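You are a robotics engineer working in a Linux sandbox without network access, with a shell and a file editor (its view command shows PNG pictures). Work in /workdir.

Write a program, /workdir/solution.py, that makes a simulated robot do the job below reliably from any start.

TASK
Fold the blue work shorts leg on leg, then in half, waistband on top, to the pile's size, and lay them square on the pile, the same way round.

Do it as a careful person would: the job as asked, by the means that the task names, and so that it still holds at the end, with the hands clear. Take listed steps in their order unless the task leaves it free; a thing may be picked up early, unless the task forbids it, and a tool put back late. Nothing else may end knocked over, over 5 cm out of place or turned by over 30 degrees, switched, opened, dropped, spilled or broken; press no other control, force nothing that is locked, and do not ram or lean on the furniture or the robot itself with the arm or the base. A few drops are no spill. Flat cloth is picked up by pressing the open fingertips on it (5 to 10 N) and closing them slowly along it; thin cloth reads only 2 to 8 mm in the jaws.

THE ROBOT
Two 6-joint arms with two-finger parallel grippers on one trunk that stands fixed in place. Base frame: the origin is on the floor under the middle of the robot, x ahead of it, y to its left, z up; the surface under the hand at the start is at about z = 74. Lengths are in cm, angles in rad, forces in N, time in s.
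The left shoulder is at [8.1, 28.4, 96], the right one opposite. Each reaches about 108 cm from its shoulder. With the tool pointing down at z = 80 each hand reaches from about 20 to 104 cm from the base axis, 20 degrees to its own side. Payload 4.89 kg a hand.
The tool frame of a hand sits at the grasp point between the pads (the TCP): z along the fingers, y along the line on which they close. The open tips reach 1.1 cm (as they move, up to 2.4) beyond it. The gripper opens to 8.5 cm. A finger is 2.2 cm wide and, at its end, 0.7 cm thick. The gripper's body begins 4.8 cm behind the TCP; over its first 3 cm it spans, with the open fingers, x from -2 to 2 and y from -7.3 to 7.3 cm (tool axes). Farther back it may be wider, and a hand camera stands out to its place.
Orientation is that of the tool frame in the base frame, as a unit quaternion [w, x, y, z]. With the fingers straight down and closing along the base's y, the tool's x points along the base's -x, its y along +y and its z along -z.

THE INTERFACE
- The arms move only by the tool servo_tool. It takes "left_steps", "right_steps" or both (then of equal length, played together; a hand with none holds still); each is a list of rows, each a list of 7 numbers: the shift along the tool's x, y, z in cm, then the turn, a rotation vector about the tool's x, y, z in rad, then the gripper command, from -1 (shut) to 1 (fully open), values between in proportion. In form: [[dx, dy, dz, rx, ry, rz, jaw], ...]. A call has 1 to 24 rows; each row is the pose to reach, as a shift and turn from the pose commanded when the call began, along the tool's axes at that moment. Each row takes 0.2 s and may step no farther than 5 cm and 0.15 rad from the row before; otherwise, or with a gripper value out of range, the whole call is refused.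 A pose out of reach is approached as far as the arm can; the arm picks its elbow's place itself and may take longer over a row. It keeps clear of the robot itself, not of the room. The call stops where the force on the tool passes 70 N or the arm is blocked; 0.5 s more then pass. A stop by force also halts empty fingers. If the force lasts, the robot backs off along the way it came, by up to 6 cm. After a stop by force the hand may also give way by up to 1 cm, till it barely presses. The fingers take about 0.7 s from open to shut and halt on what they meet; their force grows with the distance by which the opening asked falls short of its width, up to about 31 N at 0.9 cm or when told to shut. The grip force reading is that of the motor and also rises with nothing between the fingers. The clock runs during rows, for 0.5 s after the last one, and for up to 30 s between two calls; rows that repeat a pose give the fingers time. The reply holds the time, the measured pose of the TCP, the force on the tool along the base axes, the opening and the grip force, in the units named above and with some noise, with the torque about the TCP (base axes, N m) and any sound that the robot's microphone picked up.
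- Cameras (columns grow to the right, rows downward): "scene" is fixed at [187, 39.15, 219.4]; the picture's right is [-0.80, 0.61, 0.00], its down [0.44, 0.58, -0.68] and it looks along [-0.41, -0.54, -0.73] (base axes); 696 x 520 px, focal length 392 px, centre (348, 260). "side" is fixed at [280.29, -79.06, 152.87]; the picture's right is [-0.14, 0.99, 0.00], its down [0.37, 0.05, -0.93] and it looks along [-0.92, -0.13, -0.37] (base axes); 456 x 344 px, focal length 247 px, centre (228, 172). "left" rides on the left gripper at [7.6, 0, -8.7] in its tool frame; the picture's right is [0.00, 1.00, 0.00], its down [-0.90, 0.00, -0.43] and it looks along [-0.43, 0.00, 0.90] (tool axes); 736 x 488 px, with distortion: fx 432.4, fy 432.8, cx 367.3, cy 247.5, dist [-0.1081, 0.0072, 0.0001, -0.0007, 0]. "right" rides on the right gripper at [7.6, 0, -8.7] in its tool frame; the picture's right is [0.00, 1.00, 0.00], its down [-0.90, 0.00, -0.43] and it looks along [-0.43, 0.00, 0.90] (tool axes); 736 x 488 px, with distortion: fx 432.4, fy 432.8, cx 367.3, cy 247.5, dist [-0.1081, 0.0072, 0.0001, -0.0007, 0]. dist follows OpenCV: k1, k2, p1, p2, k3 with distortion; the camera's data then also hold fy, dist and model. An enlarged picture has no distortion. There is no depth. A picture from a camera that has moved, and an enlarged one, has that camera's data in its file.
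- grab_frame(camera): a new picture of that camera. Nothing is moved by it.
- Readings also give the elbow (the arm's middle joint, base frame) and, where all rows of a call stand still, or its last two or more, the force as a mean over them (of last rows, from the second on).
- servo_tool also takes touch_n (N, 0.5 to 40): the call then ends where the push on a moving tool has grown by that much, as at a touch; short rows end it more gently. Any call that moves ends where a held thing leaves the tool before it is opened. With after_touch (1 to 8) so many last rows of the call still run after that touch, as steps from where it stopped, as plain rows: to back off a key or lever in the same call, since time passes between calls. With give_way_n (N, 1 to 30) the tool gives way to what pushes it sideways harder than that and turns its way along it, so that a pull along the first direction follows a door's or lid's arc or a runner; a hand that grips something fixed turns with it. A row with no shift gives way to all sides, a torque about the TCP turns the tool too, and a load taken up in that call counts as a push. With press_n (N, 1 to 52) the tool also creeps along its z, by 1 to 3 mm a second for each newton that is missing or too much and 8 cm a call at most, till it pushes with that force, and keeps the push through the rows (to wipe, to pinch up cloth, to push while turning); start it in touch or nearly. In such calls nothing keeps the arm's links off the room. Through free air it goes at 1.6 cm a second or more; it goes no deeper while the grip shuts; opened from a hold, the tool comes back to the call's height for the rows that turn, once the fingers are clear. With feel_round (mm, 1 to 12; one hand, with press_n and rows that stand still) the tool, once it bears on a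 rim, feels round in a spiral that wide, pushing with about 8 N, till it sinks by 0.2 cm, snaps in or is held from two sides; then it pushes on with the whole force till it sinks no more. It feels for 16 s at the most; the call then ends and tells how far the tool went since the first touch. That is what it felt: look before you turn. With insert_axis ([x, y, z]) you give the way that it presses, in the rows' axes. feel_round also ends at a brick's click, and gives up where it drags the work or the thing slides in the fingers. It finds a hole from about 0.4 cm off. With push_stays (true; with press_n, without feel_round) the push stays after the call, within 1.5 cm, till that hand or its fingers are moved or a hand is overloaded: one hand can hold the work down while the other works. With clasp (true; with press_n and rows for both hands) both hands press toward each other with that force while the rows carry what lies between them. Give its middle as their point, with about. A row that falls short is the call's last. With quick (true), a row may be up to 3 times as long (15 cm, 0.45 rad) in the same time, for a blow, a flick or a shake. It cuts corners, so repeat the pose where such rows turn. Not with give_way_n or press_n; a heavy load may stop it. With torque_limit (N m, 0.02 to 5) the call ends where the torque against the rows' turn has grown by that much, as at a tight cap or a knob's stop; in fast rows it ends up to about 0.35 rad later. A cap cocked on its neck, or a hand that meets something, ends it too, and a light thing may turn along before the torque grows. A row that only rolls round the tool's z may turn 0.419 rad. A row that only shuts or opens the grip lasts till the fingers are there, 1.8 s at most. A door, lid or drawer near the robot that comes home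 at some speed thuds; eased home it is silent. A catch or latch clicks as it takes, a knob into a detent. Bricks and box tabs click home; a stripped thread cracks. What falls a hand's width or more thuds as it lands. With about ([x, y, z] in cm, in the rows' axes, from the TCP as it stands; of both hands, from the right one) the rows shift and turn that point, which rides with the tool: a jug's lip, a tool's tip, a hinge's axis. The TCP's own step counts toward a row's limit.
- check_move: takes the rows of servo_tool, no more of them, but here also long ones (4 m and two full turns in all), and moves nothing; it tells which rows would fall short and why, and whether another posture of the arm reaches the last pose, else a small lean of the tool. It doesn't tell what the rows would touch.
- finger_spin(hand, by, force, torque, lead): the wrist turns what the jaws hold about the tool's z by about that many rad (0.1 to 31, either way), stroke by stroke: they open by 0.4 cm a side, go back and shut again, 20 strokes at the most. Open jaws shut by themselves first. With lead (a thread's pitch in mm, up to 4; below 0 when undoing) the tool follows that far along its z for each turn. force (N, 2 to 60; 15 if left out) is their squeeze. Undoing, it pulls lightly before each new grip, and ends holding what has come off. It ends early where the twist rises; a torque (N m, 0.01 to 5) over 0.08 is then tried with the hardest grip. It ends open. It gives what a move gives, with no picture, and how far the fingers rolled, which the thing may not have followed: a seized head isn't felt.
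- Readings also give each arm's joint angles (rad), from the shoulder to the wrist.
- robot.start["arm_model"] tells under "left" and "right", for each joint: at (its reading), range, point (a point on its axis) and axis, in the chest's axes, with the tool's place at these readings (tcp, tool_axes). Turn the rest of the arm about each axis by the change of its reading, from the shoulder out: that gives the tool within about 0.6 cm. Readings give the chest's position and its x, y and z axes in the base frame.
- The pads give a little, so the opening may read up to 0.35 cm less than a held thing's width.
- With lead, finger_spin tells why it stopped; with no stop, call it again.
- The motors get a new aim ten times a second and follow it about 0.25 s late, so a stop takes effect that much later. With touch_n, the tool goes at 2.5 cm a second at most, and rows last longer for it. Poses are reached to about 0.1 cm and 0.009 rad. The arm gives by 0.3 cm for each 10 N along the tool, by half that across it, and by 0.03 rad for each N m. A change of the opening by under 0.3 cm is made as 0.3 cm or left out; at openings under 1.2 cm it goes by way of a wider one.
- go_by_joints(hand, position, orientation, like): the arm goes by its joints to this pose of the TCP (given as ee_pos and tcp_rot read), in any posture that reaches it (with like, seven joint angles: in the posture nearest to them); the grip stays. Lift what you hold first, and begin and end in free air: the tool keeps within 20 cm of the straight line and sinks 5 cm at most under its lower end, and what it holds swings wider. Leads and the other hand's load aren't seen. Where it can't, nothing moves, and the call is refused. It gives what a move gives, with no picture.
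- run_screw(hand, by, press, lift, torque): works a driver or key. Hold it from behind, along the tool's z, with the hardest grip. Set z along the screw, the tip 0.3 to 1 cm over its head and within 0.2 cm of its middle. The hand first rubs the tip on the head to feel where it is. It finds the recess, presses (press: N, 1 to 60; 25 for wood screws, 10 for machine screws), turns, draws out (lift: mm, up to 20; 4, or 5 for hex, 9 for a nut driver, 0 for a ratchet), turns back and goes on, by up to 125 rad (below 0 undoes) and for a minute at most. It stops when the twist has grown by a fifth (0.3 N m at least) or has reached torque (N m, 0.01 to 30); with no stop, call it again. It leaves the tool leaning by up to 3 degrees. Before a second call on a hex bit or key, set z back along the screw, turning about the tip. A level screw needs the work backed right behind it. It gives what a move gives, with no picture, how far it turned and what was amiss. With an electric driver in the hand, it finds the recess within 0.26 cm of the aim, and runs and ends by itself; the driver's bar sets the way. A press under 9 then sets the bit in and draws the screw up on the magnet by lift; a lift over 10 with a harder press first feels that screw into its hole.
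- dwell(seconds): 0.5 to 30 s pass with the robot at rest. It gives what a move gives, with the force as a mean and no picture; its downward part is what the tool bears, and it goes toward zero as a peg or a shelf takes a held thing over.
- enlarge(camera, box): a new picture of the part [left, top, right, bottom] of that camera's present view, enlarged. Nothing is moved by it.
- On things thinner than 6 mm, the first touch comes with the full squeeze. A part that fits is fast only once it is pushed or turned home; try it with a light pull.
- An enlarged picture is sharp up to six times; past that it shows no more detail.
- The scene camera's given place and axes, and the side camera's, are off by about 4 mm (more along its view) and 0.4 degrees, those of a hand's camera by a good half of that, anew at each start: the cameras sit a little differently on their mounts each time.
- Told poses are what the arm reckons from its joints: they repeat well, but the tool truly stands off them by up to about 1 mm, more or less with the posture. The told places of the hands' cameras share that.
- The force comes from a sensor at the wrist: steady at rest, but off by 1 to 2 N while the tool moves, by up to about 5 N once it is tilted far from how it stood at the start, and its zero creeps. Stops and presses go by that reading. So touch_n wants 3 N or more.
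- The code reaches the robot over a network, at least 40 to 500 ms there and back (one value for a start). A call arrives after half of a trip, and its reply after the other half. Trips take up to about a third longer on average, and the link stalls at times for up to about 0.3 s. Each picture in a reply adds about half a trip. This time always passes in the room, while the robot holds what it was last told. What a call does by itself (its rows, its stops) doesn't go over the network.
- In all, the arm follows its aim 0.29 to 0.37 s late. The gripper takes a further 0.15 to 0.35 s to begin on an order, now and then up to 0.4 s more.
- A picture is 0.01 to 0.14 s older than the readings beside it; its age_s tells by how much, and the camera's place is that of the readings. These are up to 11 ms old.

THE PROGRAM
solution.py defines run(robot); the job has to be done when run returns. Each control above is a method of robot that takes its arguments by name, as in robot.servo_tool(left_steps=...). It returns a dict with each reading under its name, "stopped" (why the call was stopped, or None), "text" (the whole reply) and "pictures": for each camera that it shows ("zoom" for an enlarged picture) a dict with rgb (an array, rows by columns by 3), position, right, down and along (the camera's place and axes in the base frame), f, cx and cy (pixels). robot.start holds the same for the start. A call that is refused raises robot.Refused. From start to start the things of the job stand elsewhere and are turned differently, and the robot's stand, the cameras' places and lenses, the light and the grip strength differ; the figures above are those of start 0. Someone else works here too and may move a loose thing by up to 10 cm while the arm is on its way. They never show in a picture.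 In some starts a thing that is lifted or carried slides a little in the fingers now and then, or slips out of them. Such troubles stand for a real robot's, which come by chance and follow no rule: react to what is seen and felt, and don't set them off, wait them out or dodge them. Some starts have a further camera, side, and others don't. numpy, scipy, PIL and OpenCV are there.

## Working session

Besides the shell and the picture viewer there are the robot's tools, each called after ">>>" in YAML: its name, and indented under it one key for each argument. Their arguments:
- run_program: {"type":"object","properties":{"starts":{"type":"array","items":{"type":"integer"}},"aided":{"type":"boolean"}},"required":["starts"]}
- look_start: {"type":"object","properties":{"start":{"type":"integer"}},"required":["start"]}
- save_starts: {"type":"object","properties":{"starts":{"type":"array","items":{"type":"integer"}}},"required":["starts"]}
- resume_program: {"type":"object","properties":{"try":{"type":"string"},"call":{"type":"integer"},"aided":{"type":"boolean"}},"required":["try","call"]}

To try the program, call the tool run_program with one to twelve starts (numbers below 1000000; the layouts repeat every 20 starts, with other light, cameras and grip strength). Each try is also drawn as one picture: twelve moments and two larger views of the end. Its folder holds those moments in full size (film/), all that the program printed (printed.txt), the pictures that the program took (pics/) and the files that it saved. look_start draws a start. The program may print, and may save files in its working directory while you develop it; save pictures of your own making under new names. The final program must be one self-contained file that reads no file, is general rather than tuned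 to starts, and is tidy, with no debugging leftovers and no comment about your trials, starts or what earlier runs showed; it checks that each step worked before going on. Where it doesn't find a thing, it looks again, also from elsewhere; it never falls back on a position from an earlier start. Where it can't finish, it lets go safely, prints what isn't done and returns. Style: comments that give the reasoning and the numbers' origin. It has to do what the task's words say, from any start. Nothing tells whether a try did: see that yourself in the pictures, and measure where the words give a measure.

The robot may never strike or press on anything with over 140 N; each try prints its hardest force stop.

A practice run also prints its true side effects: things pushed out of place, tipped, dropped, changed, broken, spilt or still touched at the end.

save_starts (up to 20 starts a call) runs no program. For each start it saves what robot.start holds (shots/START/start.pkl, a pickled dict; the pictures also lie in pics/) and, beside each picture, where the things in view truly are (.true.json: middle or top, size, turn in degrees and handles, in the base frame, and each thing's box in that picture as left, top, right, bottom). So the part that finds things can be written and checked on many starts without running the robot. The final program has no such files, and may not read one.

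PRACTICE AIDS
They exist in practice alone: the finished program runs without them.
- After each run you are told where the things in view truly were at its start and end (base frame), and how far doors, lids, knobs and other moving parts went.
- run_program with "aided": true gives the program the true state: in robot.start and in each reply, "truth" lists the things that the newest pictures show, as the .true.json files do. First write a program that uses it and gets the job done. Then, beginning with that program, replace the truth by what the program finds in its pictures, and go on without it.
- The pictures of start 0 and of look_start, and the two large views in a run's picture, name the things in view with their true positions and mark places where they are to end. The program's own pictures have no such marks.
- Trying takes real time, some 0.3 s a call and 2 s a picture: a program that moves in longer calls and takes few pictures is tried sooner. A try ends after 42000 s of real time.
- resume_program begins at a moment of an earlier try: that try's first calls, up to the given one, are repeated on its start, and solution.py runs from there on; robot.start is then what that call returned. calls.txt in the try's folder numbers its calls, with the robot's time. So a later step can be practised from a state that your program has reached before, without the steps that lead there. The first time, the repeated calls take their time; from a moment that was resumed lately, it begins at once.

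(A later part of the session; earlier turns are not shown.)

View /workdir/dev/a.png

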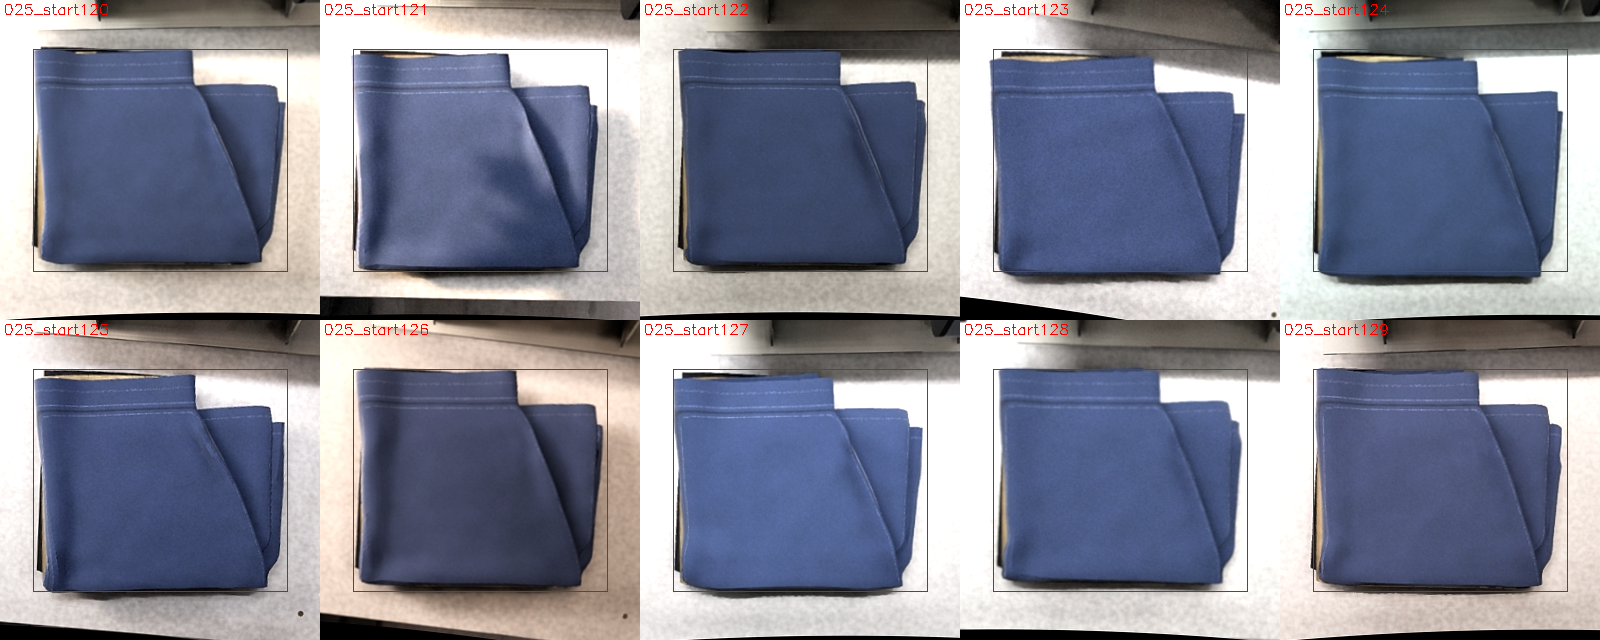

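>>> run_program:
  starts: [73109,481220,905463,12847,660031,238514,777778,54392,319005,842656,150989,598117]

```text
start 73109: the program ran to its end; ended at 124 s after 57 calls; force stops 0; side effects: none; picture: runs/026_start73109/film.png
truly, at the start (base frame, cm): blue work shorts middle [49.2, 5.9, 74.3], its own corners (two of the hem, then the upper outer ends) [[22.8, 35.5, 74.6], [28.2, -27.7, 74.6], [75.0, -11.8, 74.7], [71.6, 27.3, 75.0]], the middle of its top edge [73.3, 8.0, 74.2], 100% lying open; spares box right side middle [84.9, -32.8, 74.1], turned to 0.0 degrees (shut 90.0, open 0.0); spares box leaflet middle [68.9, -60.0, 87.3], turned 90.0 degrees; spares box right front ear middle [84.9, -21.1, 74.1], turned to -0.0 degrees (shut 90.0, open 0.0); folded beige shorts middle [41.8, -53.8, 76.4], turned -92.0 degrees; folded black shorts middle [41.0, -53.6, 74.8], turned -95.0 degrees; spares box right back ear middle [85.0, -44.4, 74.1], turned to 0.0 degrees (shut 90.0, open 0.0)
truly, at the end (base frame, cm): blue work shorts middle [40.8, -51.8, 78.1], its own corners (two of the hem, then the upper outer ends) [[47.8, -69.1, 76.9], [50.2, -68.0, 77.0], [55.3, -56.9, 77.4], [54.7, -58.4, 78.8]], the middle of its top edge [55.3, -38.9, 79.1], 31% lying open; folded beige shorts middle [41.8, -53.8, 76.4], turned -92.0 degrees; spares box right front ear middle [84.9, -21.1, 74.1], turned to -0.0 degrees (shut 90.0, open 0.0); spares box leaflet middle [68.9, -60.0, 87.3], turned 90.0 degrees
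truly, parts that move: spares box right side turns from 90 (shut) to 0 (open) degrees: 0 at the start, 0 to 0 on the way, 0 at the end; spares box right front ear turns from 90 (shut) to 0 (open) degrees: -0 at the start, -0 to -0 on the way, -0 at the end; spares box right back ear turns from 90 (shut) to 0 (open) degrees: 0 at the start, 0 to 0 on the way, 0 at the end; spares box inner wall turns from 90 (shut) to 0 (open) degrees: 0 at the start, 0 to 0 on the way, 0 at the end; spares box wall top turns from 90 (shut) to 0 (open) degrees: -0 at the start, -0 to -0 on the way, -0 at the end; spares box front wall turns from 90 (shut) to 0 (open) degrees: -0 at the start, -0 to -0 on the way, -0 at the end; spares box left front ear turns from 90 (shut) to 0 (open) degrees: -0 at the start, -0 to -0 on the way, -0 at the end; spares box back wall turns from 90 (shut) to 0 (open) degrees: -0 at the start, -0 to -0 on the way, -0 at the end
Done: the shorts lie folded on the pile (edges, cm outward: near +0.2, far +0.1, left +0.4, right +0.1).

start 481220: the program ran to its end; ended at 120 s after 56 calls; force stops 0; side effects: none; picture: runs/026_start481220/film.png
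truly, at the start (base frame, cm): blue work shorts middle [54.1, 15.9, 74.3], its own corners (two of the hem, then the upper outer ends) [[30.5, 47.8, 74.6], [30.1, -15.6, 74.6], [78.1, -4.1, 74.7], [78.3, 35.2, 75.1]], the middle of its top edge [78.3, 15.8, 74.2], 100% lying open; spares box right front ear middle [90.0, -11.1, 74.1], turned to -0.0 degrees (shut 90.0, open 0.0); spares box right side middle [89.9, -22.8, 74.1], turned to 0.0 degrees (shut 90.0, open 0.0); spares box right back ear middle [90.0, -34.3, 74.1], turned to 0.0 degrees (shut 90.0, open 0.0); spares box leaflet middle [73.9, -50.0, 87.3], turned 90.0 degrees; spares box front wall middle [101.0, -11.2, 74.1], turned to -0.0 degrees (shut 90.0, open 0.0); spares box middle [101.0, -22.8, 74.1], turned -180.0 degrees; spares box wall top middle [101.0, -8.5, 74.1], turned to -0.0 degrees (shut 90.0, open 0.0); spares box inner wall middle [101.0, -5.8, 74.1], turned to 0.0 degrees (shut 90.0, open 0.0); folded beige shorts middle [46.8, -44.9, 76.4], turned -91.0 degrees; folded black shorts middle [45.9, -44.9, 74.8], turned -94.0 degrees; spares box back wall middle [101.0, -34.4, 74.1], turned to -0.0 degrees (shut 90.0, open 0.0); spares box right lid wing middle [90.9, -45.7, 74.1], turned to 0.0 degrees (shut 90.0, open 0.0); blue packet middle [101.0, 4.5, 75.1], turned 176.0 degrees
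truly, at the end (base frame, cm): blue work shorts middle [46.2, -43.7, 78.1], its own corners (two of the hem, then the upper outer ends) [[53.0, -61.1, 76.2], [55.3, -60.7, 76.7], [60.7, -49.3, 77.3], [59.5, -50.3, 78.8]], the middle of its top edge [60.7, -31.3, 79.7], 31% lying open; folded beige shorts middle [46.8, -44.9, 76.4], turned -91.0 degrees; spares box leaflet middle [73.9, -50.0, 87.3], turned 90.0 degrees
truly, parts that move: spares box right front ear turns from 90 (shut) to 0 (open) degrees: -0 at the start, -0 to -0 on the way, -0 at the end; spares box right side turns from 90 (shut) to 0 (open) degrees: 0 at the start, 0 to 0 on the way, 0 at the end; spares box right back ear turns from 90 (shut) to 0 (open) degrees: 0 at the start, 0 to 0 on the way, 0 at the end; spares box front wall turns from 90 (shut) to 0 (open) degrees: -0 at the start, -0 to -0 on the way, -0 at the end; spares box wall top turns from 90 (shut) to 0 (open) degrees: -0 at the start, -0 to -0 on the way, -0 at the end; spares box inner wall turns from 90 (shut) to 0 (open) degrees: 0 at the start, 0 to 0 on the way, 0 at the end; spares box back wall turns from 90 (shut) to 0 (open) degrees: -0 at the start, -0 to -0 on the way, -0 at the end; spares box right lid wing turns from 90 (shut) to 0 (open) degrees: 0 at the start, 0 to 0 on the way, 0 at the end
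Done: the shorts lie folded on the pile (edges, cm outward: near +0.4, far +0.4, left -0.8, right +0.9).

start 905463: the program ran to its end; ended at 139 s after 56 calls; force stops 0; side effects: none; picture: runs/026_start905463/film.png
truly, at the start (base frame, cm): blue work shorts middle [53.8, 5.0, 74.3], its own corners (two of the hem, then the upper outer ends) [[30.0, 36.7, 74.7], [30.0, -26.7, 74.7], [78.0, -14.8, 74.7], [77.9, 24.5, 75.1]], the middle of its top edge [78.0, 5.0, 74.2], 100% lying open
truly, at the end (base frame, cm): blue work shorts middle [45.1, -47.3, 78.1], its own corners (two of the hem, then the upper outer ends) [[55.5, -63.4, 76.4], [57.5, -62.0, 77.6], [60.1, -49.7, 77.4], [60.0, -50.9, 78.9]], the middle of its top edge [56.8, -31.9, 79.0], 31% lying open; folded beige shorts middle [46.4, -49.1, 76.4], turned -81.0 degrees
truly, parts that move: spares box right front ear turns from 90 (shut) to 0 (open) degrees: -0 at the start, -0 to -0 on the way, -0 at the end; spares box right side turns from 90 (shut) to 0 (open) degrees: 0 at the start, 0 to 0 on the way, 0 at the end; spares box right back ear turns from 90 (shut) to 0 (open) degrees: 0 at the start, 0 to 0 on the way, 0 at the end; spares box front wall turns from 90 (shut) to 0 (open) degrees: -0 at the start, -0 to -0 on the way, -0 at the end; spares box inner wall turns from 90 (shut) to 0 (open) degrees: 0 at the start, 0 to 0 on the way, 0 at the end; spares box back wall turns from 90 (shut) to 0 (open) degrees: -0 at the start, -0 to -0 on the way, -0 at the end; spares box right lid wing turns from 90 (shut) to 0 (open) degrees: 0 at the start, 0 to 0 on the way, 0 at the end; spares box left front ear turns from 90 (shut) to 0 (open) degrees: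 -0 at the start, -0 to -0 on the way, -0 at the end
Done: the shorts lie folded on the pile (edges, cm outward: near +0.1, far +0.2, left +0.3, right +0.3).

start 12847: the program ran to its end; ended at 111 s after 55 calls; force stops 0; side effects: none; picture: runs/026_start12847/film.png
truly, at the start (base frame, cm): blue work shorts middle [53.8, 5.0, 74.3], its own corners (two of the hem, then the upper outer ends) [[30.0, 36.7, 74.7], [30.0, -26.7, 74.7], [78.0, -14.8, 74.7], [77.9, 24.5, 75.1]], the middle of its top edge [78.0, 5.0, 74.2], 100% lying open; spares box right front ear middle [89.9, -16.1, 74.1], turned to -0.0 degrees (shut 90.0, open 0.0); folded beige shorts middle [46.8, -45.7, 76.4], turned -91.0 degrees; spares box right side middle [89.9, -27.8, 74.1], turned to 0.0 degrees (shut 90.0, open 0.0); folded black shorts middle [46.0, -45.8, 74.8], turned -93.0 degrees; spares box leaflet middle [73.9, -55.0, 87.3], turned 90.0 degrees; spares box right back ear middle [90.0, -39.4, 74.1], turned to 0.0 degrees (shut 90.0, open 0.0)
truly, at the end (base frame, cm): blue work shorts middle [46.1, -43.7, 78.2], its own corners (two of the hem, then the upper outer ends) [[53.5, -60.2, 77.3], [56.7, -60.0, 77.0], [60.9, -48.2, 77.5], [60.2, -49.6, 79.3]], the middle of its top edge [59.9, -30.2, 78.9], 31% lying open; folded beige shorts middle [46.9, -45.8, 76.4], turned -90.0 degrees
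truly, parts that move: spares box right front ear turns from 90 (shut) to 0 (open) degrees: -0 at the start, -0 to -0 on the way, -0 at the end; spares box right side turns from 90 (shut) to 0 (open) degrees: 0 at the start, 0 to 0 on the way, 0 at the end; spares box right back ear turns from 90 (shut) to 0 (open) degrees: 0 at the start, 0 to 0 on the way, 0 at the end; spares box front wall turns from 90 (shut) to 0 (open) degrees: -0 at the start, -0 to -0 on the way, -0 at the end; spares box wall top turns from 90 (shut) to 0 (open) degrees: -0 at the start, -0 to -0 on the way, -0 at the end; spares box inner wall turns from 90 (shut) to 0 (open) degrees: 0 at the start, 0 to 0 on the way, 0 at the end; spares box back wall turns from 90 (shut) to 0 (open) degrees: -0 at the start, -0 to -0 on the way, -0 at the end; spares box right lid wing turns from 90 (shut) to 0 (open) degrees: 0 at the start, 0 to 0 on the way, 0 at the end
Done: the shorts lie folded on the pile (edges, cm outward: near +0.2, far +0.4, left +0.4, right -0.2).

start 660031: the program ran to its end; ended at 113 s after 55 calls; force stops 0; side effects: none; picture: runs/026_start660031/film.png
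truly, at the start (base frame, cm): blue work shorts middle [49.4, 3.2, 74.3], its own corners (two of the hem, then the upper outer ends) [[25.6, 34.9, 74.7], [25.6, -28.5, 74.7], [73.6, -16.6, 74.7], [73.5, 22.7, 75.1]], the middle of its top edge [73.6, 3.2, 74.2], 100% lying open; spares box right front ear middle [85.0, -21.1, 74.1], turned to -0.0 degrees (shut 90.0, open 0.0); spares box right side middle [84.9, -32.8, 74.1], turned to 0.0 degrees (shut 90.0, open 0.0); folded beige shorts middle [41.2, -50.0, 76.4], turned -92.0 degrees; folded black shorts middle [40.3, -49.8, 74.8], turned -95.0 degrees; orange packet middle [94.5, 2.5, 75.2], turned -176.0 degrees
truly, at the end (base frame, cm): blue work shorts middle [40.1, -48.1, 78.1], its own corners (two of the hem, then the upper outer ends) [[47.4, -65.3, 76.8], [50.0, -64.4, 77.1], [54.1, -54.1, 77.6], [54.0, -54.2, 79.6]], the middle of its top edge [54.6, -35.4, 78.9], 31% lying open; folded beige shorts middle [41.2, -50.0, 76.4], turned -92.0 degrees
truly, parts that move: spares box right front ear turns from 90 (shut) to 0 (open) degrees: -0 at the start, -0 to -0 on the way, -0 at the end; spares box right side turns from 90 (shut) to 0 (open) degrees: 0 at the start, 0 to 0 on the way, 0 at the end; spares box wall top turns from 90 (shut) to 0 (open) degrees: -0 at the start, -0 to -0 on the way, -0 at the end; spares box inner wall turns from 90 (shut) to 0 (open) degrees: 0 at the start, 0 to 0 on the way, 0 at the end; spares box front wall turns from 90 (shut) to 0 (open) degrees: -0 at the start, -0 to -0 on the way, -0 at the end; spares box right back ear turns from 90 (shut) to 0 (open) degrees: 0 at the start, 0 to 0 on the way, 0 at the end; spares box back wall turns from 90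 (shut) to 0 (open) degrees: -0 at the start, -0 to -0 on the way, -0 at the end; spares box left front ear turns from 90 (shut) to 0 (open) degrees: -0 at the start, -0 to -0 on the way, -0 at the end
Done: the shorts lie folded on the pile (edges, cm outward: near +0.3, far -0.0, left -0.3, right -0.1).

start 238514: the program ran to its end; ended at 103 s after 56 calls; force stops 0; side effects: none; picture: runs/026_start238514/film.png
truly, at the start (base frame, cm): blue work shorts middle [52.3, 12.5, 74.3], its own corners (two of the hem, then the upper outer ends) [[25.8, 42.0, 74.7], [31.4, -21.2, 74.7], [78.1, -5.1, 74.7], [74.6, 34.0, 75.1]], the middle of its top edge [76.4, 14.6, 74.2], 100% lying open; folded beige shorts middle [45.8, -50.1, 76.4], turned -83.0 degrees; folded black shorts middle [45.1, -49.8, 74.8], turned -85.0 degrees; spares box leaflet middle [73.9, -55.0, 87.3], turned 90.0 degrees; spares box right front ear middle [89.9, -16.1, 74.1], turned to -0.0 degrees (shut 90.0, open 0.0)
truly, at the end (base frame, cm): blue work shorts middle [44.7, -48.4, 78.1], its own corners (two of the hem, then the upper outer ends) [[54.5, -65.0, 76.8], [56.6, -63.0, 77.0], [59.7, -51.1, 77.4], [59.2, -53.2, 78.6]], the middle of its top edge [57.2, -33.8, 79.4], 31% lying open; folded beige shorts middle [45.8, -50.1, 76.4], turned -83.0 degrees
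truly, parts that move: spares box right front ear turns from 90 (shut) to 0 (open) degrees: -0 at the start, -0 to -0 on the way, -0 at the end; spares box right side turns from 90 (shut) to 0 (open) degrees: 0 at the start, 0 to 0 on the way, 0 at the end; spares box inner wall turns from 90 (shut) to 0 (open) degrees: 0 at the start, 0 to 0 on the way, 0 at the end; spares box wall top turns from 90 (shut) to 0 (open) degrees: -0 at the start, -0 to -0 on the way, -0 at the end; spares box front wall turns from 90 (shut) to 0 (open) degrees: -0 at the start, -0 to -0 on the way, -0 at the end; spares box right back ear turns from 90 (shut) to 0 (open) degrees: 0 at the start, 0 to 0 on the way, 0 at the end; spares box left front ear turns from 90 (shut) to 0 (open) degrees: -0 at the start, -0 to -0 on the way, -0 at the end; spares box back wall turns from 90 (shut) to 0 (open) degrees: -0 at the start, -0 to -0 on the way, -0 at the end
Done: the shorts lie folded on the pile (edges, cm outward: near +0.2, far +0.2, left +0.1, right +0.5).

start 777778: the program ran to its end; ended at 113 s after 57 calls; force stops 0; side effects: none; picture: runs/026_start777778/film.png
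truly, at the start (base frame, cm): blue work shorts middle [51.6, 3.7, 74.3], its own corners (two of the hem, then the upper outer ends) [[27.4, 35.1, 74.6], [28.3, -28.3, 74.7], [76.0, -15.8, 74.7], [75.4, 23.5, 75.1]], the middle of its top edge [75.8, 4.0, 74.2], 100% lying open; spares box leaflet middle [73.9, -60.0, 87.3], turned 90.0 degrees; spares box right side middle [89.9, -32.8, 74.1], turned to 0.0 degrees (shut 90.0, open 0.0); spares box right front ear middle [89.9, -21.1, 74.1], turned to -0.0 degrees (shut 90.0, open 0.0); folded beige shorts middle [46.6, -57.9, 76.4], turned -92.0 degrees
truly, at the end (base frame, cm): blue work shorts middle [46.4, -56.7, 78.1], its own corners (two of the hem, then the upper outer ends) [[52.9, -73.8, 76.4], [54.9, -74.2, 77.1], [60.8, -62.4, 77.2], [60.0, -62.9, 79.6]], the middle of its top edge [60.9, -44.0, 79.4], 31% lying open; folded beige shorts middle [46.6, -57.9, 76.4], turned -92.0 degrees; spares box leaflet middle [73.9, -60.0, 87.3], turned 90.0 degrees; spares box right front ear middle [89.9, -21.1, 74.1], turned to -0.0 degrees (shut 90.0, open 0.0)
truly, parts that move: spares box right side turns from 90 (shut) to 0 (open) degrees: 0 at the start, 0 to 0 on the way, 0 at the end; spares box right front ear turns from 90 (shut) to 0 (open) degrees: -0 at the start, -0 to -0 on the way, -0 at the end; spares box inner wall turns from 90 (shut) to 0 (open) degrees: 0 at the start, 0 to 0 on the way, 0 at the end; spares box wall top turns from 90 (shut) to 0 (open) degrees: -0 at the start, -0 to -0 on the way, -0 at the end; spares box front wall turns from 90 (shut) to 0 (open) degrees: -0 at the start, -0 to -0 on the way, -0 at the end; spares box right back ear turns from 90 (shut)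 to 0 (open) degrees: 0 at the start, 0 to 0 on the way, 0 at the end; spares box back wall turns from 90 (shut) to 0 (open) degrees: -0 at the start, -0 to -0 on the way, -0 at the end; spares box right lid wing turns from 90 (shut) to 0 (open) degrees: 0 at the start, 0 to 0 on the way, 0 at the end
Done: the shorts lie folded on the pile (edges, cm outward: near -0.3, far +0.9, left -0.7, right +0.7).

start 54392: the program ran to its end; ended at 108 s after 57 calls; force stops 0; side effects: none; picture: runs/026_start54392/film.png
truly, at the start (base frame, cm): blue work shorts middle [48.8, 0.0, 74.3], its own corners (two of the hem, then the upper outer ends) [[25.0, 31.7, 74.7], [25.0, -31.7, 74.7], [73.0, -19.8, 74.7], [72.9, 19.5, 75.1]], the middle of its top edge [73.0, 0.0, 74.2], 100% lying open; spares box right side middle [84.9, -32.8, 74.1], turned to 0.0 degrees (shut 90.0, open 0.0); spares box right front ear middle [85.0, -21.1, 74.1], turned to -0.0 degrees (shut 90.0, open 0.0); spares box right back ear middle [85.0, -44.3, 74.1], turned to 0.0 degrees (shut 90.0, open 0.0); spares box leaflet middle [69.0, -60.0, 87.3], turned 90.0 degrees; spares box middle [96.0, -32.8, 74.1], turned -180.0 degrees; spares box front wall middle [96.0, -21.2, 74.1], turned to -0.0 degrees (shut 90.0, open 0.0); spares box right lid wing middle [86.0, -55.7, 74.1], turned to 0.0 degrees (shut 90.0, open 0.0); spares box back wall middle [96.0, -44.4, 74.1], turned to -0.0 degrees (shut 90.0, open 0.0); spares box wall top middle [96.0, -18.5, 74.1], turned to -0.0 degrees (shut 90.0, open 0.0); spares box inner wall middle [96.0, -15.8, 74.1], turned to 0.0 degrees (shut 90.0, open 0.0); folded beige shorts middle [39.3, -52.0, 76.4], turned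 -87.0 degrees; folded black shorts middle [38.6, -52.0, 74.8], turned -89.0 degrees; spares box lid middle [96.0, -55.4, 74.1], turned to 0.0 degrees (shut 90.0, open 0.0); blue packet middle [96.0, -5.5, 75.1], turned 176.0 degrees; spares box left side middle [107.1, -32.8, 74.1], turned to 0.0 degrees (shut 90.0, open 0.0)
truly, at the end (base frame, cm): blue work shorts middle [38.0, -50.4, 78.1], its own corners (two of the hem, then the upper outer ends) [[46.8, -66.4, 77.2], [49.1, -65.4, 77.6], [53.1, -54.7, 77.4], [51.9, -56.6, 78.3]], the middle of its top edge [51.6, -37.3, 79.7], 31% lying open; folded beige shorts middle [39.3, -52.0, 76.4], turned -87.0 degrees
truly, parts that move: spares box right side turns from 90 (shut) to 0 (open) degrees: 0 at the start, 0 to 0 on the way, 0 at the end; spares box right front ear turns from 90 (shut) to 0 (open) degrees: -0 at the start, -0 to -0 on the way, -0 at the end; spares box right back ear turns from 90 (shut) to 0 (open) degrees: 0 at the start, 0 to 0 on the way, 0 at the end; spares box front wall turns from 90 (shut) to 0 (open) degrees: -0 at the start, -0 to -0 on the way, -0 at the end; spares box right lid wing turns from 90 (shut) to 0 (open) degrees: 0 at the start, 0 to 0 on the way, 0 at the end; spares box back wall turns from 90 (shut) to 0 (open) degrees: -0 at the start, -0 to -0 on the way, -0 at the end; spares box wall top turns from 90 (shut) to 0 (open) degrees: -0 at the start, -0 to -0 on the way, -0 at the end; spares box inner wall turns from 90 (shut) to 0 (open) degrees: 0 at the start, 0 to 0 on the way, 0 at the end
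Done: the shorts lie folded on the pile (edges, cm outward: near +0.7, far +0.2, left -0.4, right +0.1).

start 319005: the program ran to its end; ended at 115 s after 55 calls; force stops 0; side effects: none; picture: runs/026_start319005/film.png
truly, at the start (base frame, cm): blue work shorts middle [61.5, 3.9, 74.3], its own corners (two of the hem, then the upper outer ends) [[37.8, 35.7, 74.7], [37.7, -27.7, 74.6], [85.6, -15.9, 74.7], [85.6, 23.3, 75.1]], the middle of its top edge [85.7, 3.9, 74.2], 100% lying open; folded beige shorts middle [50.8, -57.6, 76.4], turned -85.0 degrees; folded black shorts middle [50.1, -57.4, 74.8], turned -87.0 degrees; spares box leaflet middle [79.0, -60.0, 87.3], turned 90.0 degrees; spares box right side middle [94.9, -32.8, 74.1], turned to 0.0 degrees (shut 90.0, open 0.0); spares box right front ear middle [95.0, -21.0, 74.1], turned to -0.0 degrees (shut 90.0, open 0.0); spares box right back ear middle [95.0, -44.3, 74.1], turned to 0.0 degrees (shut 90.0, open 0.0)
truly, at the end (base frame, cm): blue work shorts middle [49.4, -55.8, 78.1], its own corners (two of the hem, then the upper outer ends) [[58.7, -72.6, 77.1], [61.0, -71.1, 77.0], [64.1, -59.1, 77.4], [63.8, -60.9, 78.5]], the middle of its top edge [62.2, -41.5, 79.2], 31% lying open; folded beige shorts middle [50.8, -57.6, 76.4], turned -85.0 degrees
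truly, parts that move: spares box right side turns from 90 (shut) to 0 (open) degrees: 0 at the start, 0 to 0 on the way, 0 at the end; spares box right front ear turns from 90 (shut) to 0 (open) degrees: -0 at the start, -0 to -0 on the way, -0 at the end; spares box right back ear turns from 90 (shut) to 0 (open) degrees: 0 at the start, 0 to 0 on the way, 0 at the end; spares box wall top turns from 90 (shut) to 0 (open) degrees: -0 at the start, -0 to -0 on the way, -0 at the end; spares box inner wall turns from 90 (shut) to 0 (open) degrees: 0 at the start, 0 to 0 on the way, 0 at the end; spares box front wall turns from 90 (shut) to 0 (open) degrees: -0 at the start, -0 to -0 on the way, -0 at the end; spares box back wall turns from 90 (shut) to 0 (open) degrees: -0 at the start, -0 to -0 on the way, -0 at the end; spares box left front ear turns from 90 (shut) to 0 (open) degrees: -0 at the start, -0 to -0 on the way, -0 at the end
Done: the shorts lie folded on the pile (edges, cm outward: near +0.6, far -0.1, left +0.1, right +0.4).

start 842656: the program ran to its end; ended at 114 s after 56 calls; force stops 0; side effects: none; picture: runs/026_start842656/film.png
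truly, at the start (base frame, cm): blue work shorts middle [48.8, 0.0, 74.3], its own corners (two of the hem, then the upper outer ends) [[25.0, 31.7, 74.7], [25.0, -31.7, 74.7], [73.0, -19.8, 74.7], [72.9, 19.5, 75.1]], the middle of its top edge [73.0, 0.0, 74.2], 100% lying open; spares box right front ear middle [84.9, -21.1, 74.1], turned to -0.0 degrees (shut 90.0, open 0.0)
truly, at the end (base frame, cm): blue work shorts middle [40.3, -56.5, 78.1], its own corners (two of the hem, then the upper outer ends) [[48.7, -73.4, 76.6], [50.5, -72.5, 76.3], [54.5, -60.8, 77.3], [54.6, -61.9, 78.5]], the middle of its top edge [53.3, -42.5, 79.0], 31% lying open; folded beige shorts middle [41.0, -58.5, 76.4], turned -87.0 degrees; spares box right front ear middle [84.9, -21.1, 74.1], turned to -0.0 degrees (shut 90.0, open 0.0); spares box leaflet middle [68.9, -60.0, 87.3], turned 90.0 degrees
truly, parts that move: spares box right front ear turns from 90 (shut) to 0 (open) degrees: -0 at the start, -0 to -0 on the way, -0 at the end; spares box right side turns from 90 (shut) to 0 (open) degrees: 0 at the start, 0 to 0 on the way, 0 at the end; spares box right back ear turns from 90 (shut) to 0 (open) degrees: 0 at the start, 0 to 0 on the way, 0 at the end; spares box front wall turns from 90 (shut) to 0 (open) degrees: -0 at the start, -0 to -0 on the way, -0 at the end; spares box wall top turns from 90 (shut) to 0 (open) degrees: -0 at the start, -0 to -0 on the way, -0 at the end; spares box inner wall turns from 90 (shut) to 0 (open) degrees: 0 at the start, 0 to 0 on the way, 0 at the end; spares box back wall turns from 90 (shut) to 0 (open) degrees: -0 at the start, -0 to -0 on the way, -0 at the end; spares box right lid wing turns from 90 (shut)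 to 0 (open) degrees: 0 at the start, 0 to 0 on the way, 0 at the end
Done: the shorts lie folded on the pile (edges, cm outward: near +0.0, far +0.2, left +0.1, right -0.0).

start 150989: the program ran to its end; ended at 112 s after 56 calls; force stops 0; side effects: none; picture: runs/026_start150989/film.png
truly, at the start (base frame, cm): blue work shorts middle [49.2, 5.9, 74.3], its own corners (two of the hem, then the upper outer ends) [[22.8, 35.5, 74.6], [28.2, -27.7, 74.6], [75.0, -11.8, 74.7], [71.6, 27.3, 75.0]], the middle of its top edge [73.3, 8.0, 74.2], 100% lying open; spares box right front ear middle [84.9, -21.1, 74.1], turned to -0.0 degrees (shut 90.0, open 0.0); spares box right side middle [84.9, -32.8, 74.1], turned to 0.0 degrees (shut 90.0, open 0.0); spares box right back ear middle [85.0, -44.4, 74.1], turned to 0.0 degrees (shut 90.0, open 0.0); spares box front wall middle [96.0, -21.3, 74.1], turned to -0.0 degrees (shut 90.0, open 0.0); spares box wall top middle [96.0, -18.5, 74.1], turned to -0.0 degrees (shut 90.0, open 0.0); spares box leaflet middle [68.9, -60.0, 87.3], turned 90.0 degrees; spares box inner wall middle [96.0, -15.8, 74.1], turned to 0.0 degrees (shut 90.0, open 0.0); spares box middle [96.0, -32.8, 74.1], turned 180.0 degrees; orange packet middle [94.5, 2.5, 75.2], turned -176.0 degrees
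truly, at the end (base frame, cm): blue work shorts middle [41.1, -51.7, 78.1], its own corners (two of the hem, then the upper outer ends) [[48.1, -69.4, 76.5], [50.5, -68.5, 77.1], [55.5, -56.9, 77.5], [55.0, -58.1, 78.9]], the middle of its top edge [55.7, -38.9, 79.1], 31% lying open; folded beige shorts middle [41.8, -53.8, 76.4], turned -92.0 degrees; spares box right front ear middle [84.9, -21.1, 74.1], turned to -0.0 degrees (shut 90.0, open 0.0)
truly, parts that move: spares box right front ear turns from 90 (shut) to 0 (open) degrees: -0 at the start, -0 to -0 on the way, -0 at the end; spares box right side turns from 90 (shut) to 0 (open) degrees: 0 at the start, 0 to 0 on the way, 0 at the end; spares box right back ear turns from 90 (shut) to 0 (open) degrees: 0 at the start, 0 to 0 on the way, 0 at the end; spares box front wall turns from 90 (shut) to 0 (open) degrees: -0 at the start, -0 to -0 on the way, -0 at the end; spares box wall top turns from 90 (shut) to 0 (open) degrees: -0 at the start, -0 to -0 on the way, -0 at the end; spares box inner wall turns from 90 (shut) to 0 (open) degrees: 0 at the start, 0 to 0 on the way, 0 at the end; spares box left front ear turns from 90 (shut) to 0 (open) degrees: -0 at the start, -0 to -0 on the way, -0 at the end; spares box back wall turns from 90 (shut) to 0 (open) degrees: -0 at the start, -0 to -0 on the way, -0 at the end
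Done: the shorts lie folded on the pile (edges, cm outward: near -0.2, far +0.1, left -0.1, right -0.2).

start 598117: the program ran to its end; ended at 103 s after 57 calls; force stops 0; side effects: none; picture: runs/026_start598117/film.png
truly, at the start (base frame, cm): blue work shorts middle [51.8, 4.8, 74.3], its own corners (two of the hem, then the upper outer ends) [[30.2, 38.0, 74.6], [26.0, -25.2, 74.6], [74.6, -16.6, 74.7], [77.1, 22.6, 75.1]], the middle of its top edge [75.9, 3.2, 74.2], 100% lying open; spares box right front ear middle [84.9, -21.1, 74.1], turned to -0.0 degrees (shut 90.0, open 0.0); spares box right side middle [84.9, -32.8, 74.1], turned to 0.0 degrees (shut 90.0, open 0.0); spares box right back ear middle [85.0, -44.4, 74.1], turned to 0.0 degrees (shut 90.0, open 0.0); spares box leaflet middle [68.9, -60.0, 87.3], turned 90.0 degrees; spares box front wall middle [96.0, -21.3, 74.1], turned to -0.0 degrees (shut 90.0, open 0.0); spares box wall top middle [96.0, -18.5, 74.1], turned to -0.0 degrees (shut 90.0, open 0.0); spares box middle [96.0, -32.8, 74.1], turned 180.0 degrees; spares box inner wall middle [96.0, -15.8, 74.1], turned to 0.0 degrees (shut 90.0, open 0.0)
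truly, at the end (base frame, cm): blue work shorts middle [40.3, -54.1, 78.1], its own corners (two of the hem, then the upper outer ends) [[48.2, -71.3, 77.1], [50.5, -69.9, 77.4], [54.8, -58.9, 77.4], [54.1, -61.2, 78.4]], the middle of its top edge [54.7, -41.6, 79.2], 31% lying open; folded beige shorts middle [42.0, -56.1, 76.4], turned -92.0 degrees; spares box right front ear middle [84.9, -21.1, 74.1], turned to -0.0 degrees (shut 90.0, open 0.0); spares box leaflet middle [68.9, -60.0, 87.3], turned 90.0 degrees
truly, parts that move: spares box right front ear turns from 90 (shut) to 0 (open) degrees: -0 at the start, -0 to -0 on the way, -0 at the end; spares box right side turns from 90 (shut) to 0 (open) degrees: 0 at the start, 0 to 0 on the way, 0 at the end; spares box right back ear turns from 90 (shut) to 0 (open) degrees: 0 at the start, 0 to 0 on the way, 0 at the end; spares box front wall turns from 90 (shut) to 0 (open) degrees: -0 at the start, -0 to -0 on the way, -0 at the end; spares box wall top turns from 90 (shut) to 0 (open) degrees: -0 at the start, -0 to -0 on the way, -0 at the end; spares box inner wall turns from 90 (shut) to 0 (open) degrees: 0 at the start, 0 to 0 on the way, 0 at the end; spares box back wall turns from 90 (shut) to 0 (open) degrees: -0 at the start, -0 to -0 on the way, -0 at the end; spares box left front ear turns from 90 (shut) to 0 (open) degrees: -0 at the start, -0 to -0 on the way, -0 at the end
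Done: the shorts lie folded on the pile (edges, cm outward: near +0.8, far -0.8, left +0.1, right -0.2).
```

```bash
cd /workdir; python3 dev/fin.py 026
```

```text
026_start12847 out near -0.1 far 0.1 left -0.0 right -0.9 size 27.8 x 30.7
026_start150989 out near -0.4 far -0.2 left 0.2 right -1.4 size 27.2 x 30.5
026_start238514 out near -0.0 far -0.1 left -0.8 right 0.1 size 27.7 x 31.0
026_start319005 out near 0.4 far -0.4 left 0.1 right -0.4 size 27.8 x 31.4
026_start481220 out near -0.3 far 0.3 left -0.8 right -0.3 size 27.8 x 30.5
026_start54392 out near 0.5 far -0.2 left -1.0 right -0.6 size 28.1 x 30.2
026_start598117 out near 0.9 far -1.4 left -0.5 right -0.5 size 27.3 x 30.8
026_start660031 out near -0.1 far -0.2 left -0.2 right -1.1 size 27.6 x 30.3
026_start73109 out near 0.1 far -0.2 left 0.2 right -0.7 size 27.7 x 31.2
026_start777778 out near -1.0 far 0.9 left -1.0 right -0.0 size 27.7 x 30.6
026_start842656 out near -0.3 far -0.2 left -0.2 right -0.8 size 27.4 x 30.7
026_start905463 out near -0.1 far -0.1 left -0.1 right -0.3 size 27.5 x 31.3
```

View /workdir/dev/a.png

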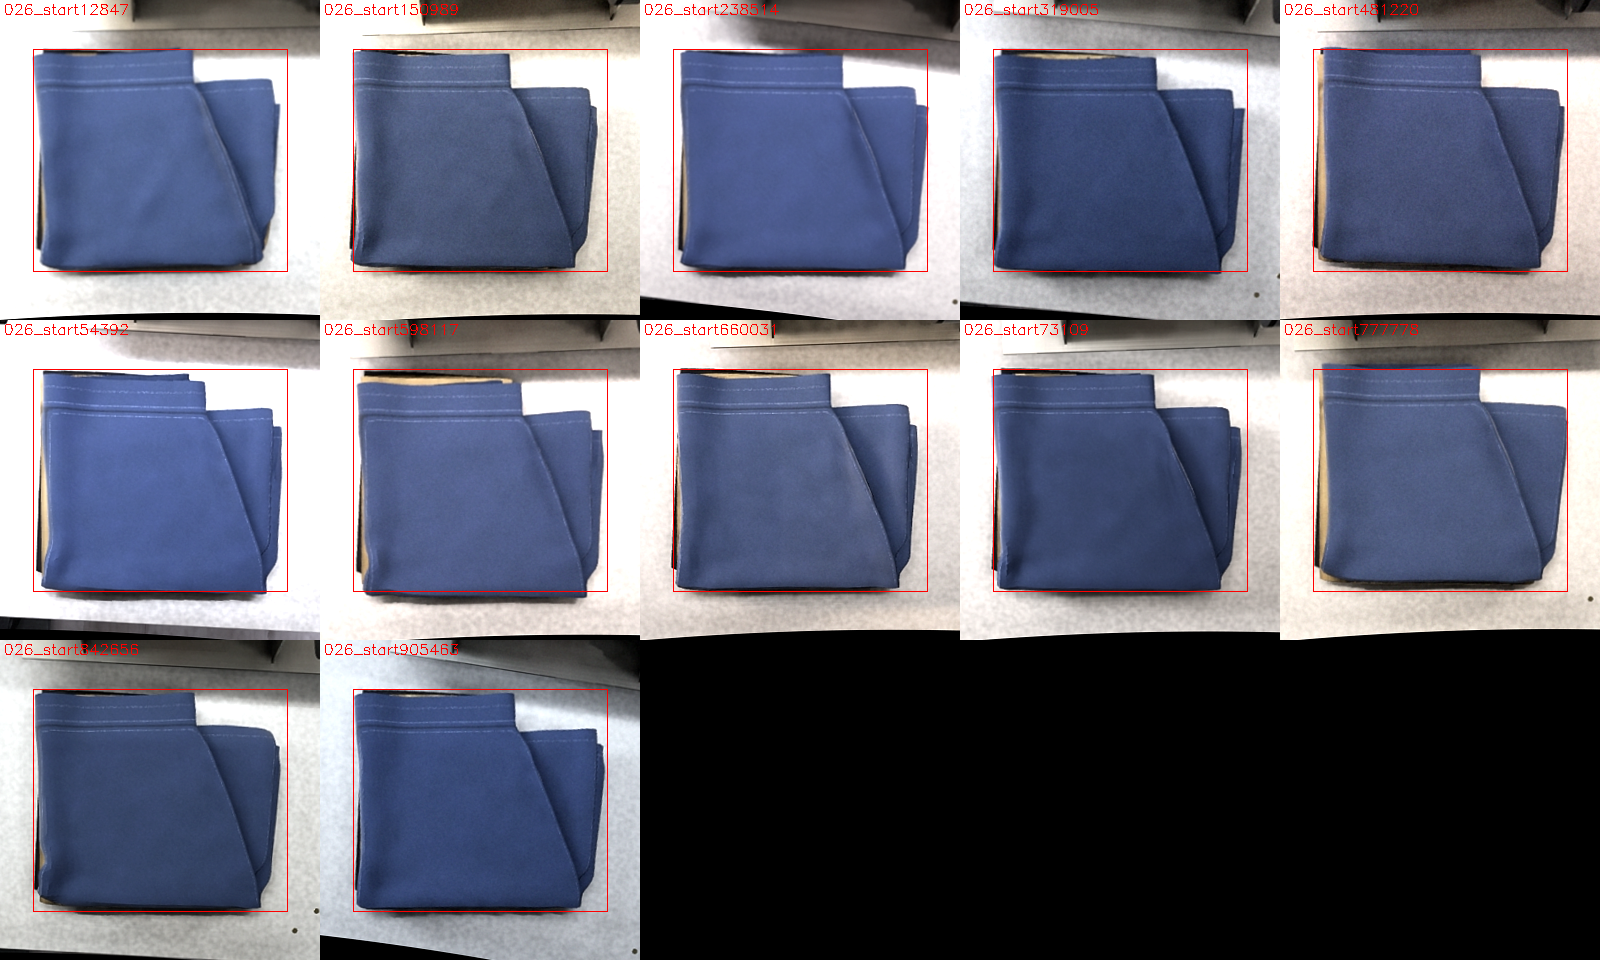

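```bash
cd /workdir; cmp solution.py final_v2.py && echo same; grep -n "open(\|np.load\|imread\|imwrite\|pickle\|truth\|print(" solution.py; grep -n -i "trial\b\|start [0-9]\|earlier run\|tried" solution.py | head; wc -l runs/02[456]*/calls.txt | awk '{print $1}' | sort | uniq -c
python3 - <<'E'
import glob,cv2,numpy as np
fs=sorted(glob.glob('/workdir/runs/026_start905463/pics/*_right.png')); print([f.split('/')[-1] for f in fs])
cv2.imwrite('/workdir/dev/b.png',np.hstack([cv2.imread(fs[2]),cv2.imread(fs[-1])]))
E
```

```text
same
1033:    print(f"Done: the shorts lie folded on the pile (edges, cm outward: {inspect(arms, pile)}).")
1053:        print(f"Not done: {', '.join(to_do)}. Reason: {why}.")
219:    def gaps(trial):
220:        return tree.query(trial.to_own(some))[0]
224:                key=lambda trial: np.minimum(gaps(trial), 3).mean())
      1 1786
     13 55
     12 56
      7 57
['000_right.png', '004_right.png', '007_right.png', '009_right.png', '012_right.png', '021_right.png', '026_right.png', '031_right.png', '039_right.png', '042_right.png', '044_right.png', '047_right.png', '051_right.png', '062_right.png', '074_right.png']
```

View /workdir/dev/b.png

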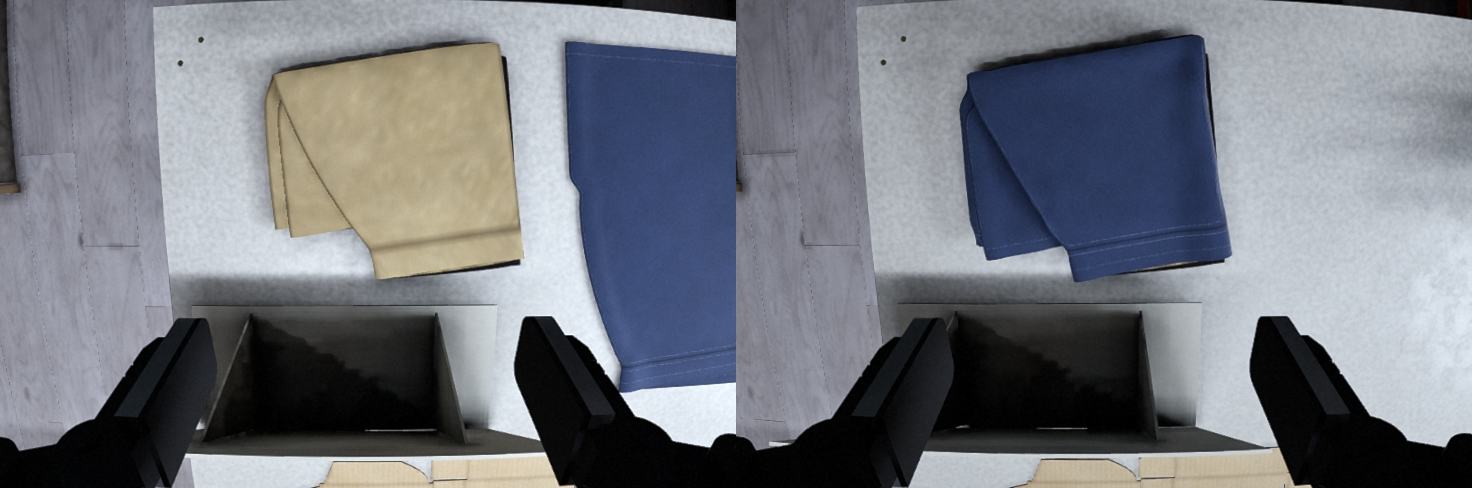

